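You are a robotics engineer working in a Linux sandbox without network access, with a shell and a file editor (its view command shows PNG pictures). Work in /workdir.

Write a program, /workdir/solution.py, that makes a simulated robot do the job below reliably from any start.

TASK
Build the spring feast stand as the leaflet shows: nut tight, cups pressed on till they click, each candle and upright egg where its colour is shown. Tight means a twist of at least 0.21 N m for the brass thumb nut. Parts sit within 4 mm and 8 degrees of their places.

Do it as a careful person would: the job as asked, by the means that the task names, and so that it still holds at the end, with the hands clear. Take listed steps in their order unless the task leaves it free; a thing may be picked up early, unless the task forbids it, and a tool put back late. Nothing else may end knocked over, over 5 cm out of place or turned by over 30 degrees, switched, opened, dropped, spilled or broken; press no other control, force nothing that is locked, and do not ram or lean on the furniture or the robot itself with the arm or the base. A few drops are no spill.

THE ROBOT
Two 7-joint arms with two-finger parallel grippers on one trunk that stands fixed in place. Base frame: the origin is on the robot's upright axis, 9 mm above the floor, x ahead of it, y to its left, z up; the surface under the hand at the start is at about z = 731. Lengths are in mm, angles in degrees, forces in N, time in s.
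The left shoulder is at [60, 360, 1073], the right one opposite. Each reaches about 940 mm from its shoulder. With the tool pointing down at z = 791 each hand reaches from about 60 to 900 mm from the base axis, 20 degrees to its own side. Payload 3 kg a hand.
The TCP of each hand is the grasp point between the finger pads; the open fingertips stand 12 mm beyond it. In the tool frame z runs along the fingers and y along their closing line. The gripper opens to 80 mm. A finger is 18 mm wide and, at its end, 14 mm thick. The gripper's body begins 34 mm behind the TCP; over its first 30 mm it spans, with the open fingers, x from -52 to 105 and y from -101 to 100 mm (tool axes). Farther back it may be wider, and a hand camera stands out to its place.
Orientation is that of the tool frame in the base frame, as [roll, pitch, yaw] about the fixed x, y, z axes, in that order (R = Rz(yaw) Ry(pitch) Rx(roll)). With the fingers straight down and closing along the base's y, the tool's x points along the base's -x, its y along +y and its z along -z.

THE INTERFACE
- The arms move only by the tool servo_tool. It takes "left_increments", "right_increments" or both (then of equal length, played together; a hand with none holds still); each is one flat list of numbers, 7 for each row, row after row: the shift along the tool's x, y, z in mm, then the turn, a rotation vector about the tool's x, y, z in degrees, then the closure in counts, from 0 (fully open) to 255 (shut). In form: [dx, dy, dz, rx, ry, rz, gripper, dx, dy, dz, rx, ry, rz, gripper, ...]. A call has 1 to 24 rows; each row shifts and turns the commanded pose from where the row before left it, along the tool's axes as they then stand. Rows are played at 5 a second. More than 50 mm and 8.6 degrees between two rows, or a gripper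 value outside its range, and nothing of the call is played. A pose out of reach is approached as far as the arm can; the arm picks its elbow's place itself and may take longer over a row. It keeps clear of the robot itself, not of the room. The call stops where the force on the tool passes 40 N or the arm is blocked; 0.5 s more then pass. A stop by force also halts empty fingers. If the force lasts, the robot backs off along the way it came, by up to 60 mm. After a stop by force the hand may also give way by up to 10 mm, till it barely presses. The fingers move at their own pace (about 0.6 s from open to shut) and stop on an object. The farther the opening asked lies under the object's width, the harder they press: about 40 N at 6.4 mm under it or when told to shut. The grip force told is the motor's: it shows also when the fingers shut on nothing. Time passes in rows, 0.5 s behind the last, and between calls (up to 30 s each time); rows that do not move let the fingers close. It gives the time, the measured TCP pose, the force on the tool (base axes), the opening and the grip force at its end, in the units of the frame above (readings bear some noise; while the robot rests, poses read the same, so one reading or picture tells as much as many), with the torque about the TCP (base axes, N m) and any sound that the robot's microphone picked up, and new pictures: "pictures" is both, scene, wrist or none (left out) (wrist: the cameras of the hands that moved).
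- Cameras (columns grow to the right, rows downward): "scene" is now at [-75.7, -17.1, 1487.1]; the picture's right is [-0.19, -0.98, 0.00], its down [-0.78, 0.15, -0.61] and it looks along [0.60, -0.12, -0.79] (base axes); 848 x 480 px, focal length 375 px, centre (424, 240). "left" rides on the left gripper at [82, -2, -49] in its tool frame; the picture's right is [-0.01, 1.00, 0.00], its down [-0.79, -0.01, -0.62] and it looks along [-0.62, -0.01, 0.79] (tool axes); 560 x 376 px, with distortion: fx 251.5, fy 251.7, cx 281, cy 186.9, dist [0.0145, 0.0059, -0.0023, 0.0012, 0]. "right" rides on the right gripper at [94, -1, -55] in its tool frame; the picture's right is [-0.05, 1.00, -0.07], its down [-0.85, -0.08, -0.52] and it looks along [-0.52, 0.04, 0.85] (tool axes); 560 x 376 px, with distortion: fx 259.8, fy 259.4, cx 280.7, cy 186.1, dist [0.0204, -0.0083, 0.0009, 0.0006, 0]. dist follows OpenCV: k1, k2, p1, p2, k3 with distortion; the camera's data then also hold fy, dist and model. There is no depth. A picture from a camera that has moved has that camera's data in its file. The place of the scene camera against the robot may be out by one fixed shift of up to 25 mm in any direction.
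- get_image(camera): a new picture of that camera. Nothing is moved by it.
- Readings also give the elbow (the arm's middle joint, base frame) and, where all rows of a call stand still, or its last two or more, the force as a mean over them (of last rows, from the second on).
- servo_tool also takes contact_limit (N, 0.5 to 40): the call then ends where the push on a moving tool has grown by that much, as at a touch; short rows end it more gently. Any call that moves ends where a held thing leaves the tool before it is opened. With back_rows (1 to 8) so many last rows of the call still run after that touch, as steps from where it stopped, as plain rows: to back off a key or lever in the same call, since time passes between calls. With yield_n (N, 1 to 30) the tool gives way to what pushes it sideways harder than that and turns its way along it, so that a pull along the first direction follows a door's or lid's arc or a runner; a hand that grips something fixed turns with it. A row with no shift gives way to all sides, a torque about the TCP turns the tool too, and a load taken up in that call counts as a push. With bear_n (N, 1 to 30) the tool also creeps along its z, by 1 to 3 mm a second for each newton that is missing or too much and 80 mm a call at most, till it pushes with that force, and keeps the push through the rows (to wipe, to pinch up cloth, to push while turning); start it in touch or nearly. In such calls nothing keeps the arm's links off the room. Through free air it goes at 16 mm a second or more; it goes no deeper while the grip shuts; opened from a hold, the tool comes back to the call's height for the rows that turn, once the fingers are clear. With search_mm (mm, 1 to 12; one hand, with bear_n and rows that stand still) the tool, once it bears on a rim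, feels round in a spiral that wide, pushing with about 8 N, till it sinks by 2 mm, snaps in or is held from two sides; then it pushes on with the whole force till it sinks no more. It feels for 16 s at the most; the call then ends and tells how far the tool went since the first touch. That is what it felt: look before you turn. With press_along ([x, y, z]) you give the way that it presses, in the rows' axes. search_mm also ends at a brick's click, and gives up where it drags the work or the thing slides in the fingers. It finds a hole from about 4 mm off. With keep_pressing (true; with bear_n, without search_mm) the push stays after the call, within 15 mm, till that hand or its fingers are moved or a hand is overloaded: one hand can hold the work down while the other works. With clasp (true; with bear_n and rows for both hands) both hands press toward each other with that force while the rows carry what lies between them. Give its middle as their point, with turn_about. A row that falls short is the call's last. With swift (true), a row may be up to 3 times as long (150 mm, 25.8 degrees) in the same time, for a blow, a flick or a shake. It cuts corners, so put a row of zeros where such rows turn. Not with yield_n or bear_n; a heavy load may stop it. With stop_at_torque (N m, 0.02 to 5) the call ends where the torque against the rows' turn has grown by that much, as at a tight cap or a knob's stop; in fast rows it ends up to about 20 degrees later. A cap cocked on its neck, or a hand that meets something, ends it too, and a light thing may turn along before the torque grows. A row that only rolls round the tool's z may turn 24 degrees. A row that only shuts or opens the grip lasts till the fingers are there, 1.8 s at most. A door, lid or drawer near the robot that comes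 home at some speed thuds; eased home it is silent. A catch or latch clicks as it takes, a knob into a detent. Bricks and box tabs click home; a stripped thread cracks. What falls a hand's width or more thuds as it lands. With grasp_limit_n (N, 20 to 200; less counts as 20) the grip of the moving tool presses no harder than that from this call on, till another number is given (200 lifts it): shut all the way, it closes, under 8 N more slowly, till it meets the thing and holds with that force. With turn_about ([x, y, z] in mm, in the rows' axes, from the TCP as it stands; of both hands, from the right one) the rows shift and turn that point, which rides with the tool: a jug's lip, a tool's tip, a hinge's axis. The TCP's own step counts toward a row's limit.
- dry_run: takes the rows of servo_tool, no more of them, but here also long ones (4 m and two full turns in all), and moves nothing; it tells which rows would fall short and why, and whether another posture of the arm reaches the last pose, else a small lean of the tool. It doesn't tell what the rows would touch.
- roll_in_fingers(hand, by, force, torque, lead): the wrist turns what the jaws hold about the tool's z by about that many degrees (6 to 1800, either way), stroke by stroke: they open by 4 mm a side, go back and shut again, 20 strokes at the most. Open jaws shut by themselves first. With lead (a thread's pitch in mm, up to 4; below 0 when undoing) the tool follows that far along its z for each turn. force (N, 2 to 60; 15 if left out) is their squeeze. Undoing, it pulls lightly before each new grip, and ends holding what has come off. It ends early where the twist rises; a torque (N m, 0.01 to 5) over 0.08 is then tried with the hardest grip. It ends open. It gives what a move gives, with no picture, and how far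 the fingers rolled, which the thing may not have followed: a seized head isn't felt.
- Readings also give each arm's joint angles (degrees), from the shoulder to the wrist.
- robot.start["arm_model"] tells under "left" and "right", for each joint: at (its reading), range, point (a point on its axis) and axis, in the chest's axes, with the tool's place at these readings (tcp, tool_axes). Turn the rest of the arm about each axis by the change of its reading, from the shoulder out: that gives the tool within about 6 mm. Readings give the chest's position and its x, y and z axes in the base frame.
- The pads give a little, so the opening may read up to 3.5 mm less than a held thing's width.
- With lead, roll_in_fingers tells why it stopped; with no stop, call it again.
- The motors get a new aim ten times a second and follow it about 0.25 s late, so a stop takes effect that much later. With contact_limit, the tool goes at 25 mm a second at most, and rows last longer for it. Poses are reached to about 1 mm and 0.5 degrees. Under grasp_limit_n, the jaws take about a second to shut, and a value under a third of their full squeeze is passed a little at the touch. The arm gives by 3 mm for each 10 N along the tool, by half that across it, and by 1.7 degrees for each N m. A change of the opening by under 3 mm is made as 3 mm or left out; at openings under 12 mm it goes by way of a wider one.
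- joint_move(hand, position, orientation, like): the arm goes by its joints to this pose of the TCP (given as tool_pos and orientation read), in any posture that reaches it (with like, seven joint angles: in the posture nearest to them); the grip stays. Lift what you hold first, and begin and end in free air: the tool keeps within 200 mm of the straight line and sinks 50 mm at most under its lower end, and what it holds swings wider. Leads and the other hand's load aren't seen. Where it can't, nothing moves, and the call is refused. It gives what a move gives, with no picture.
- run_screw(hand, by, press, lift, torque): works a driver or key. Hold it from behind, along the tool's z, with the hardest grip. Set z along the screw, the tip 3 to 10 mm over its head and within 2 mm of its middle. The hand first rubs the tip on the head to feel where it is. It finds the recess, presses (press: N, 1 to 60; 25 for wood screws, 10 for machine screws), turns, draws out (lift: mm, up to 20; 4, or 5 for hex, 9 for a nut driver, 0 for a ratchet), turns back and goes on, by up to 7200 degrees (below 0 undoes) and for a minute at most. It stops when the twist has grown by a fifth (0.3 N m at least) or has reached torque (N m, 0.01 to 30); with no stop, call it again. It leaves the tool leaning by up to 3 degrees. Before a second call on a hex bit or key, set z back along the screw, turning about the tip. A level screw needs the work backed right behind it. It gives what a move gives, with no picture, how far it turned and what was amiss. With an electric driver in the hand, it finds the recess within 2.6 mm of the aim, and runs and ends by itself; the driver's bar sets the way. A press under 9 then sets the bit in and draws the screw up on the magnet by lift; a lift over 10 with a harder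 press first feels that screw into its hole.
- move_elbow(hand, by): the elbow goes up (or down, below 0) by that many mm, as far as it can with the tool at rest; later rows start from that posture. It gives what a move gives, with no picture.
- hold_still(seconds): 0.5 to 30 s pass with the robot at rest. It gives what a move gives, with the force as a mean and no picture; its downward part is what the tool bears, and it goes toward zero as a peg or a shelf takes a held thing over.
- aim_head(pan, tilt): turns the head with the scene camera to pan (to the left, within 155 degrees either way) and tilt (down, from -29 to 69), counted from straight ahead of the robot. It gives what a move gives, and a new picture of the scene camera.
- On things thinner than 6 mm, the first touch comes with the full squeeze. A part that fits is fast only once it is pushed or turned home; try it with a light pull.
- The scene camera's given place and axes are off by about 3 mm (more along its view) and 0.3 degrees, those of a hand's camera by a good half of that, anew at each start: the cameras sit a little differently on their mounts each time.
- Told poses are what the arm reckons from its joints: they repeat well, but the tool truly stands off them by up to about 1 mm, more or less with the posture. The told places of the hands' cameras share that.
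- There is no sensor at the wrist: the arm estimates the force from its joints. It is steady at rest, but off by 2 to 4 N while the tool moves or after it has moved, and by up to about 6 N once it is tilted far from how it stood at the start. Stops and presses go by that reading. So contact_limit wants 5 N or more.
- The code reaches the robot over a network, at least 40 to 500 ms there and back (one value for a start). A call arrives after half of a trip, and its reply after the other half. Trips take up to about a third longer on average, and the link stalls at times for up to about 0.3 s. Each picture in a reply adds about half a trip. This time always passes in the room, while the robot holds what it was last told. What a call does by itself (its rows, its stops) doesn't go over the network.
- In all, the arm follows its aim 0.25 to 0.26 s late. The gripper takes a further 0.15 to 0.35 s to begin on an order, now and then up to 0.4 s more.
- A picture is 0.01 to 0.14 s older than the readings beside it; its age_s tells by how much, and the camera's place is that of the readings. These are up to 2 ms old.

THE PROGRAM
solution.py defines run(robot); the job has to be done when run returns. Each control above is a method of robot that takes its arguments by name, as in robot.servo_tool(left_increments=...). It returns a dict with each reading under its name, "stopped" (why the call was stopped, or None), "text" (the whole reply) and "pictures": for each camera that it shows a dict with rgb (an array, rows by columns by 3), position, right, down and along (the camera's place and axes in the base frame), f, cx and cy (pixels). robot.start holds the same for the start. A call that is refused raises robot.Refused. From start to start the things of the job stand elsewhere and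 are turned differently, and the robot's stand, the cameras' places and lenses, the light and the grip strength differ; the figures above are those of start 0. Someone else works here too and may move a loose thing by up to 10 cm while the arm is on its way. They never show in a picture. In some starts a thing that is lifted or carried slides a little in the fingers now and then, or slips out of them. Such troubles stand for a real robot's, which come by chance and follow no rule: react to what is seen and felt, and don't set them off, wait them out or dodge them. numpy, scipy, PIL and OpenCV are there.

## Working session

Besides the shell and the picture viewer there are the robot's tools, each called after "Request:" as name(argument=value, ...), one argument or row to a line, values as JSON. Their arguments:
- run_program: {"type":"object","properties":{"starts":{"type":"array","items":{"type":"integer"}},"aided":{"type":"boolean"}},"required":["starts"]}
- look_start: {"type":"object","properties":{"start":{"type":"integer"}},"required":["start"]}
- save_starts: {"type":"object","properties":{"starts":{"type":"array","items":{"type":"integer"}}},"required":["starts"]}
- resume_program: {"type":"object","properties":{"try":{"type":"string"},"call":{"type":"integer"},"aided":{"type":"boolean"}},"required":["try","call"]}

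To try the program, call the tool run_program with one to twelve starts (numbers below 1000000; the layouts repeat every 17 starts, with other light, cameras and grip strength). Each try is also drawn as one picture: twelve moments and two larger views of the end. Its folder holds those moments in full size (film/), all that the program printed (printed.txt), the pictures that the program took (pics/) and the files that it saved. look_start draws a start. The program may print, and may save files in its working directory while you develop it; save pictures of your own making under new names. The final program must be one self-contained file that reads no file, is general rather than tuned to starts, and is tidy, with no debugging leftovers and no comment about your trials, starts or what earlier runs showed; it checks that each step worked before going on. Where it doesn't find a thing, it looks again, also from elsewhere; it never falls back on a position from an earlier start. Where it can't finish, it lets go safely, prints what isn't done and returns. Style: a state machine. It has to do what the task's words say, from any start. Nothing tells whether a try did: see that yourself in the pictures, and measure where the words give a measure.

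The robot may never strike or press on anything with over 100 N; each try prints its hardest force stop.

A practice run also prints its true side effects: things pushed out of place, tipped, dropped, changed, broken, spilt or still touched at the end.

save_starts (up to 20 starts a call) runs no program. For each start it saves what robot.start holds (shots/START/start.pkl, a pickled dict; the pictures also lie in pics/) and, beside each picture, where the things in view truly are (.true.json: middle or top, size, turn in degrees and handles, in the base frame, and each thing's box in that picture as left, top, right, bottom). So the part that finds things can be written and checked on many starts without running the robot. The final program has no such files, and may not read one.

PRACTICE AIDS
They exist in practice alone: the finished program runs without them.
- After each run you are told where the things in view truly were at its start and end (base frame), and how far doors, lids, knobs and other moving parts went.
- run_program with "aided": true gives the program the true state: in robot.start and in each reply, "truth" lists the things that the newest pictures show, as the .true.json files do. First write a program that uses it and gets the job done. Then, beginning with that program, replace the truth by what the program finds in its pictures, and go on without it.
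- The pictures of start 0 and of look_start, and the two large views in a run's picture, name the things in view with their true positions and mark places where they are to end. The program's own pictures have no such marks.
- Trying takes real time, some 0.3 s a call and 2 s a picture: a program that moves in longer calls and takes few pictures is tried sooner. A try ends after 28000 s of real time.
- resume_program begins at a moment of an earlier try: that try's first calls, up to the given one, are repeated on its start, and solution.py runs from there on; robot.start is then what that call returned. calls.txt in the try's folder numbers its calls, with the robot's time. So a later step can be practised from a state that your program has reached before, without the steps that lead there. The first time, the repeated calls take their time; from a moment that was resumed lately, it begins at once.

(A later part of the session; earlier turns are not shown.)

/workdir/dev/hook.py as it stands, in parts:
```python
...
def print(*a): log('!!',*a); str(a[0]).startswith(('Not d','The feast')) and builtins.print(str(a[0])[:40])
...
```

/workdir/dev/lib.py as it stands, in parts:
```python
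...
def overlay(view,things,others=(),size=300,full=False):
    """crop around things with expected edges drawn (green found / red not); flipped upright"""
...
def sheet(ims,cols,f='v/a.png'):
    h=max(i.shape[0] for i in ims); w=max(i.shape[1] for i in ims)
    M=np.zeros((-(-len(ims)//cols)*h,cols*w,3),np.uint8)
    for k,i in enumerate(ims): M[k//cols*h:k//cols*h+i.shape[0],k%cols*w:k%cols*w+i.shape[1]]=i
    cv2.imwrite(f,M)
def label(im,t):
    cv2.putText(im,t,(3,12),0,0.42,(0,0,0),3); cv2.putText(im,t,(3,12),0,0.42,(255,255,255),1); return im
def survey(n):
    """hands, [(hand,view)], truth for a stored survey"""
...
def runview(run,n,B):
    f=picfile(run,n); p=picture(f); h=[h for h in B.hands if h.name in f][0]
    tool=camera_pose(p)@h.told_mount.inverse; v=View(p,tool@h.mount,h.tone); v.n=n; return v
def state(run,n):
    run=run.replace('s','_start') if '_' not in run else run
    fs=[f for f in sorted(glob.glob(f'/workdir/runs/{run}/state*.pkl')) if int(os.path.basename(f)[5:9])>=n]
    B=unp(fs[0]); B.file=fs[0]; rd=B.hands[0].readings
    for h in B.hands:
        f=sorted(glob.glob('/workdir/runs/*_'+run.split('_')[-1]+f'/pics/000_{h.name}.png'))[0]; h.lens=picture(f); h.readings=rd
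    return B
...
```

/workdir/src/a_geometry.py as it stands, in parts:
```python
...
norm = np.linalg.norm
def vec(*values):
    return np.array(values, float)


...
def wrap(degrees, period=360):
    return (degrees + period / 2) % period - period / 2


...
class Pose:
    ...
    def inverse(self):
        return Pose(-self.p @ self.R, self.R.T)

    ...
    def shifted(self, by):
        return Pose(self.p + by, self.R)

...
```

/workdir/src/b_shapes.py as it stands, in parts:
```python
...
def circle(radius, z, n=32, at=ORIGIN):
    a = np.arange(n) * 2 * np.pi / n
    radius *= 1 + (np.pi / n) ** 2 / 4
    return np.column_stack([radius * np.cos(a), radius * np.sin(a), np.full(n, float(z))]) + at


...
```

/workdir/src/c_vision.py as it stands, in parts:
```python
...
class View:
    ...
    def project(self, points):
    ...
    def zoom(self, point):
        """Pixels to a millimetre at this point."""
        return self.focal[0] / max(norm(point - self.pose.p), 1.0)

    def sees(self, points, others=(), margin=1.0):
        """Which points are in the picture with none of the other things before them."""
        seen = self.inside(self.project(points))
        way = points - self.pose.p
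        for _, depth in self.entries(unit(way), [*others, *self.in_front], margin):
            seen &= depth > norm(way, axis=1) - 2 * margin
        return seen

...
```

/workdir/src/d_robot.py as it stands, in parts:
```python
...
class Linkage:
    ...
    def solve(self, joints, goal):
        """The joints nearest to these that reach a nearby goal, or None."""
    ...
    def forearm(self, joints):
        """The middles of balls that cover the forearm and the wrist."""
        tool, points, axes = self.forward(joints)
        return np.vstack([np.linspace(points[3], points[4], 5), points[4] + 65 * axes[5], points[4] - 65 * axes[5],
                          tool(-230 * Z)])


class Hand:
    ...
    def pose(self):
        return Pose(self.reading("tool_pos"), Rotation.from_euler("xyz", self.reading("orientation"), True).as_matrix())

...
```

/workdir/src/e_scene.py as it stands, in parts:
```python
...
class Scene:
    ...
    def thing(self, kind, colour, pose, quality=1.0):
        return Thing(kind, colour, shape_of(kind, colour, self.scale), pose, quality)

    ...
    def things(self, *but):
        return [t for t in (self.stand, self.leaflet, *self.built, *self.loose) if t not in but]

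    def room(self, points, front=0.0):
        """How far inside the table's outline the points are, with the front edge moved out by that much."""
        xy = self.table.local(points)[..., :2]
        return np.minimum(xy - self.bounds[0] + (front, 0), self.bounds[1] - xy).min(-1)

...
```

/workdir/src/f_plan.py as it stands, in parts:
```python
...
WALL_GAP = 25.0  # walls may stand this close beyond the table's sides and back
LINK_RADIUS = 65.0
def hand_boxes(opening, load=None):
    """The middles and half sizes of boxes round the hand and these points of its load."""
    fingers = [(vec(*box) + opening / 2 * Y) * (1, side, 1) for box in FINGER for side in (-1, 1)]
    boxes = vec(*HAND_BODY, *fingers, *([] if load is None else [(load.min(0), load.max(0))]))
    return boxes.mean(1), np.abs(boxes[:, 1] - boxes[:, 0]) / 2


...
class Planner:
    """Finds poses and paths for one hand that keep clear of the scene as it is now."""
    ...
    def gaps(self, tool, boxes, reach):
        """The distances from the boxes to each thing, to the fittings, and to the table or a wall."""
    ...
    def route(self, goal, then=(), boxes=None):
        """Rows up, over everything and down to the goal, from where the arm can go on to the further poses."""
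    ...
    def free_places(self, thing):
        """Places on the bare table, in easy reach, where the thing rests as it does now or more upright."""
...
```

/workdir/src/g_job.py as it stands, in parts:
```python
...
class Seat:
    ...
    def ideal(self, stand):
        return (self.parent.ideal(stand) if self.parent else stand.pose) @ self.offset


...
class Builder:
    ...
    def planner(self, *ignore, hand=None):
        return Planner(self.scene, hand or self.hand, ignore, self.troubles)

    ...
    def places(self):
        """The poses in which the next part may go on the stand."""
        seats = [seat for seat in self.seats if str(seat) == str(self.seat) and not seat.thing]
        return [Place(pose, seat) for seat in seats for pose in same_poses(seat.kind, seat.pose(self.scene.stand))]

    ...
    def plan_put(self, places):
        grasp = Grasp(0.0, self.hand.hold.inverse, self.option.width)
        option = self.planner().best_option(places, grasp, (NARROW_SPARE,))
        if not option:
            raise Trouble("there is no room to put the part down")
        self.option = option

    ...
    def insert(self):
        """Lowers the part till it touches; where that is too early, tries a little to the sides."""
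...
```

```bash
cd /workdir && cat > /tmp/a.py <<'E'
import sys; sys.path.insert(0,'/workdir/dev')
from lib import *
ims=[]
for n in (271,427,452,464):
    B=state('020s25',n); S=B.scene; v=runview('020_start25',n,B)
    th=[(s.thing.shape,s.ideal(S.stand)) for s in B.seats if s.thing and s.kind in('arm','hub','cup','egg')]
    ims.append(label(overlay(v,th,[(t.shape,t.pose) for t in S.built if t.kind=='dish'],700,True),str(n)))
    print(n,[round(wrap(s.thing.pose.yaw-s.ideal(S.stand).yaw,90),1) for s in B.seats if s.kind in('arm','hub')])
sheet(ims,2)
E
python3 /tmp/a.py
```

```text
271 [1.6, 3.2, 1.3, -0.3, 0.5]
427 [1.6, 2.4, 1.3, 3.2, 0.5]
452 [1.6, 2.4, 1.3, 3.2, 3.4]
464 [1.6, 2.4, 1.3, 3.2, 3.4]
```

View /workdir/v/a.png

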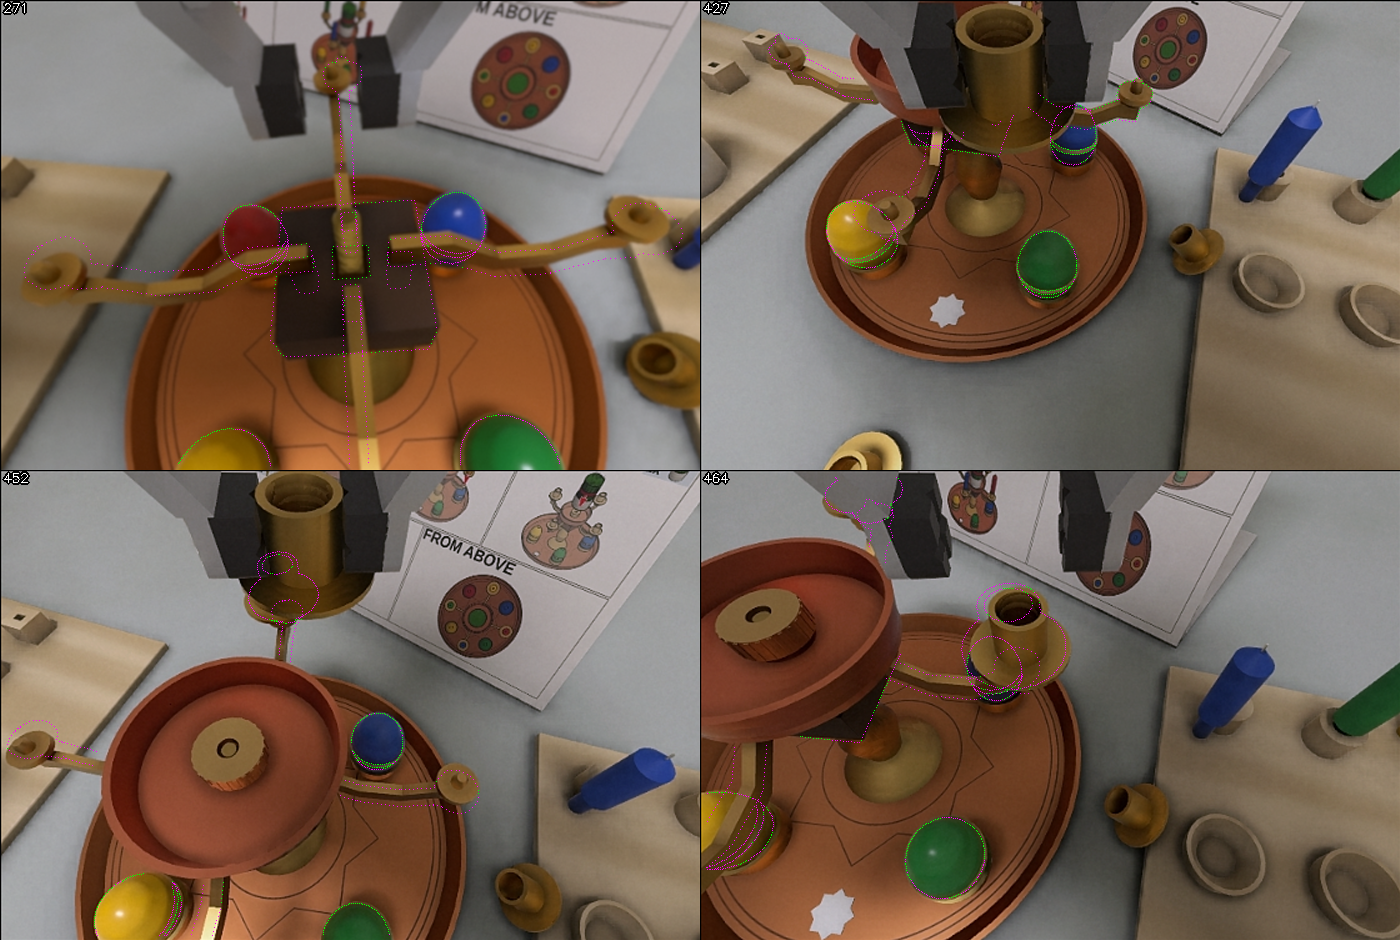

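```bash
cd /workdir && cat > /tmp/a.py <<'E'
import sys; sys.path.insert(0,'/workdir/dev')
from lib import *
for r,n in (('020s28',211),('020s25',242)):
    B=state(r,n); P=B.planner(); h=B.hand
    for pl in B.places():
        tool=pl.pose@h.hold.inverse; g=P.gaps(tool,hand_boxes(15),12); k=g.argmin(); print(r,tool.R[2],g.min(),P.things[k] if k<len(P.things) else k, pl.seat is B.option.place.seat, h.hold.inverse.p)
B=state('020s28',215); h=B.hand; B.plan_put(B.planner().free_places(h.load)); o=B.option; print(o.tool.p,o.cost,o.tool.R[2],o.place.pose.tilt)
P=B.planner(); print(P.gaps(o.tool.shifted(25*Z),P.boxes,30).round())
def dbg(self,joints,poses):
    for k,pose in enumerate(poses[::-2][::-1]):
        j=self.hand.linkage.solve(joints,pose)
        if j is None: print('  IK',k,len(poses)//2,pose.p.round(),joints.round(),'tilt %.0f'%(180-pose.tilt)); return None
        joints=j; balls = self.hand.linkage.forearm(joints)
        gap = [norm(balls[:, None] - self.cells, axis=2).min() - 10, balls[:, 2].min() - self.scene.z, self.scene.room(balls, 1000).min() + WALL_GAP]
        if min(gap)<LINK_RADIUS: print('  gap',k,gap); return None
    print('  ok'); return joints
Planner.follow=dbg
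print(P.route(o.tool.shifted(25*Z),[o.tool,o.tool.shifted(40*Z)]) is None)
E
python3 /tmp/a.py
```

```text
020s28 [-0.21 -0.   -0.98] 0.2842093588442136 hub True [ 7.58 -0.   12.81]
020s28 [-0.21  0.   -0.98] -0.0667732474428071 hub False [ 7.58 -0.   12.81]
020s25 [-0.  0. -1.] 0.13414180171422174 hub True [ 5.45  0.   12.39]
[508.01 590.84 772.68] 11.280528933066371 [-0.31  0.   -0.95] 5.999999999999965
[30. 30. 30. 30. 30. 30. 30. 30. 30. 30. 30. 30. 30. 30. 30. 30. 30. 30. 30. 30. 30. 26.  0.]
  ok
  IK 8 24 [436. 361. 909.] [ -27.   -8.   32.  152.   -1.   49. -199.] tilt 14
  ok
  IK 9 24 [566. 379. 909.] [ -33.   13.   36.  129.  -20.   54. -203.] tilt 15
True
```

```bash
cd /workdir && cat dev/t7.py | head -30; ls /tmp/sc*.pkl; cat > /tmp/a.py <<'E'
import sys; sys.path.insert(0,'/workdir/dev')
from lib import *
ims=[]
for n,c in ((1,(632,127,761)),(16,(720,-174,749)),(5,(849,528,770))):
    H,V,T=survey(n); c=vec(*c); v=max(V,key=lambda v:v.sees(circle(60,0,8,c)).mean()*v.zoom(c)); uv=v.project(c[None])[0]; k=200/(170*v.zoom(c))
    ims.append(cv2.warpAffine(v.raw[...,::-1].copy(),np.array([[-k,0,200+k*uv[0]],[0,-k,200+k*uv[1]]]),(400,400),flags=cv2.INTER_CUBIC))
sheet(ims,3)
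E
python3 /tmp/a.py
```

```text
exec(open('/workdir/dev/lib.py').read())
for n in map(int,sys.argv[1:]):
    H,V,T=survey(n); out=[]; sc=pickle.load(open(f'/tmp/sc{n}.pkl','rb')); s=sc.scale
    A=[Pose(R@X*SOCKET_CIRCLE*s+102.4*s*Z,R) for R in QUARTERS]; C=[a@Pose(s*vec(ARM_REACH,0,DISC_TOP)) for a in A]
    seats=[('egg',c,Pose(s*(p+4*Z))) for c,p in zip(COLOURS,RING_PLACES)]+[('hub',None,Pose(82.4*s*Z))]+[('arm',None,a) for a in A]+[('dish',None,Pose(102.4*s*Z)),('nut',None,Pose(117.2*s*Z))]+[('cup',None,c) for c in C]+[('pot',None,Pose(117.2*s*Z))]
    for k,c,p in seats:
        res=[]; t0=time.time(); P=sc.stand.pose@p
        for th in [t for t in sc.loose if (t.kind,t.colour)==(k,c)]:
            h=H['left' if th.centre[1]>sc.stand.pose.p[1] else 'right']
            if th.pose.tilt<10 and k!='arm': th.pose=level(th.pose.p,th.pose.yaw)
            tr=Planner(sc,h,[th]).transfer(th,[Place(q,1) for q in same_poses(k,P)]); res.append((tr.cost if tr else 1e9,tr,th,h))
            if tr and tr.cost<35: break
        if not res: out.append('NO '+k); continue
        _,tr,th,h=min(res,key=lambda r:r[0]); tag=''
        if not tr: pl=Planner(sc,h,[th]); tr=pl.transfer(th,pl.free_places(th)); tag=f'RELOC{tr and tr.place.pose.p[:2].round()}'
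        if not tr or tag or tr.cost>45 or tr.tool.tilt<160: out.append(f'{k}{th.centre[:2].round()}t{th.pose.tilt:.0f}:{tag}'+(f'{tr.cost:.0f}/{180-tr.tool.tilt:.0f}' if tr else 'FAIL')+f'({time.time()-t0:.0f}s)')
        if tr and tag:
            th.pose=tr.place.pose; tr=Planner(sc,h,[th]).transfer(th,[Place(q,1) for q in same_poses(k,P)]); out[-1]+=f'->{tr.cost:.0f}/{180-tr.tool.tilt:.0f}' if tr else '->FAIL'
        sc.loose.remove(th); th.pose=P; sc.built.append(th)
    print(n,*out,flush=True)
/tmp/sc0.pkl
/tmp/sc1.pkl
/tmp/sc11.pkl
/tmp/sc13.pkl
/tmp/sc16.pkl
/tmp/sc2.pkl
/tmp/sc3.pkl
/tmp/sc4.pkl
/tmp/sc5.pkl
/tmp/sc6.pkl
/tmp/sc7.pkl
/tmp/sc8.pkl
```

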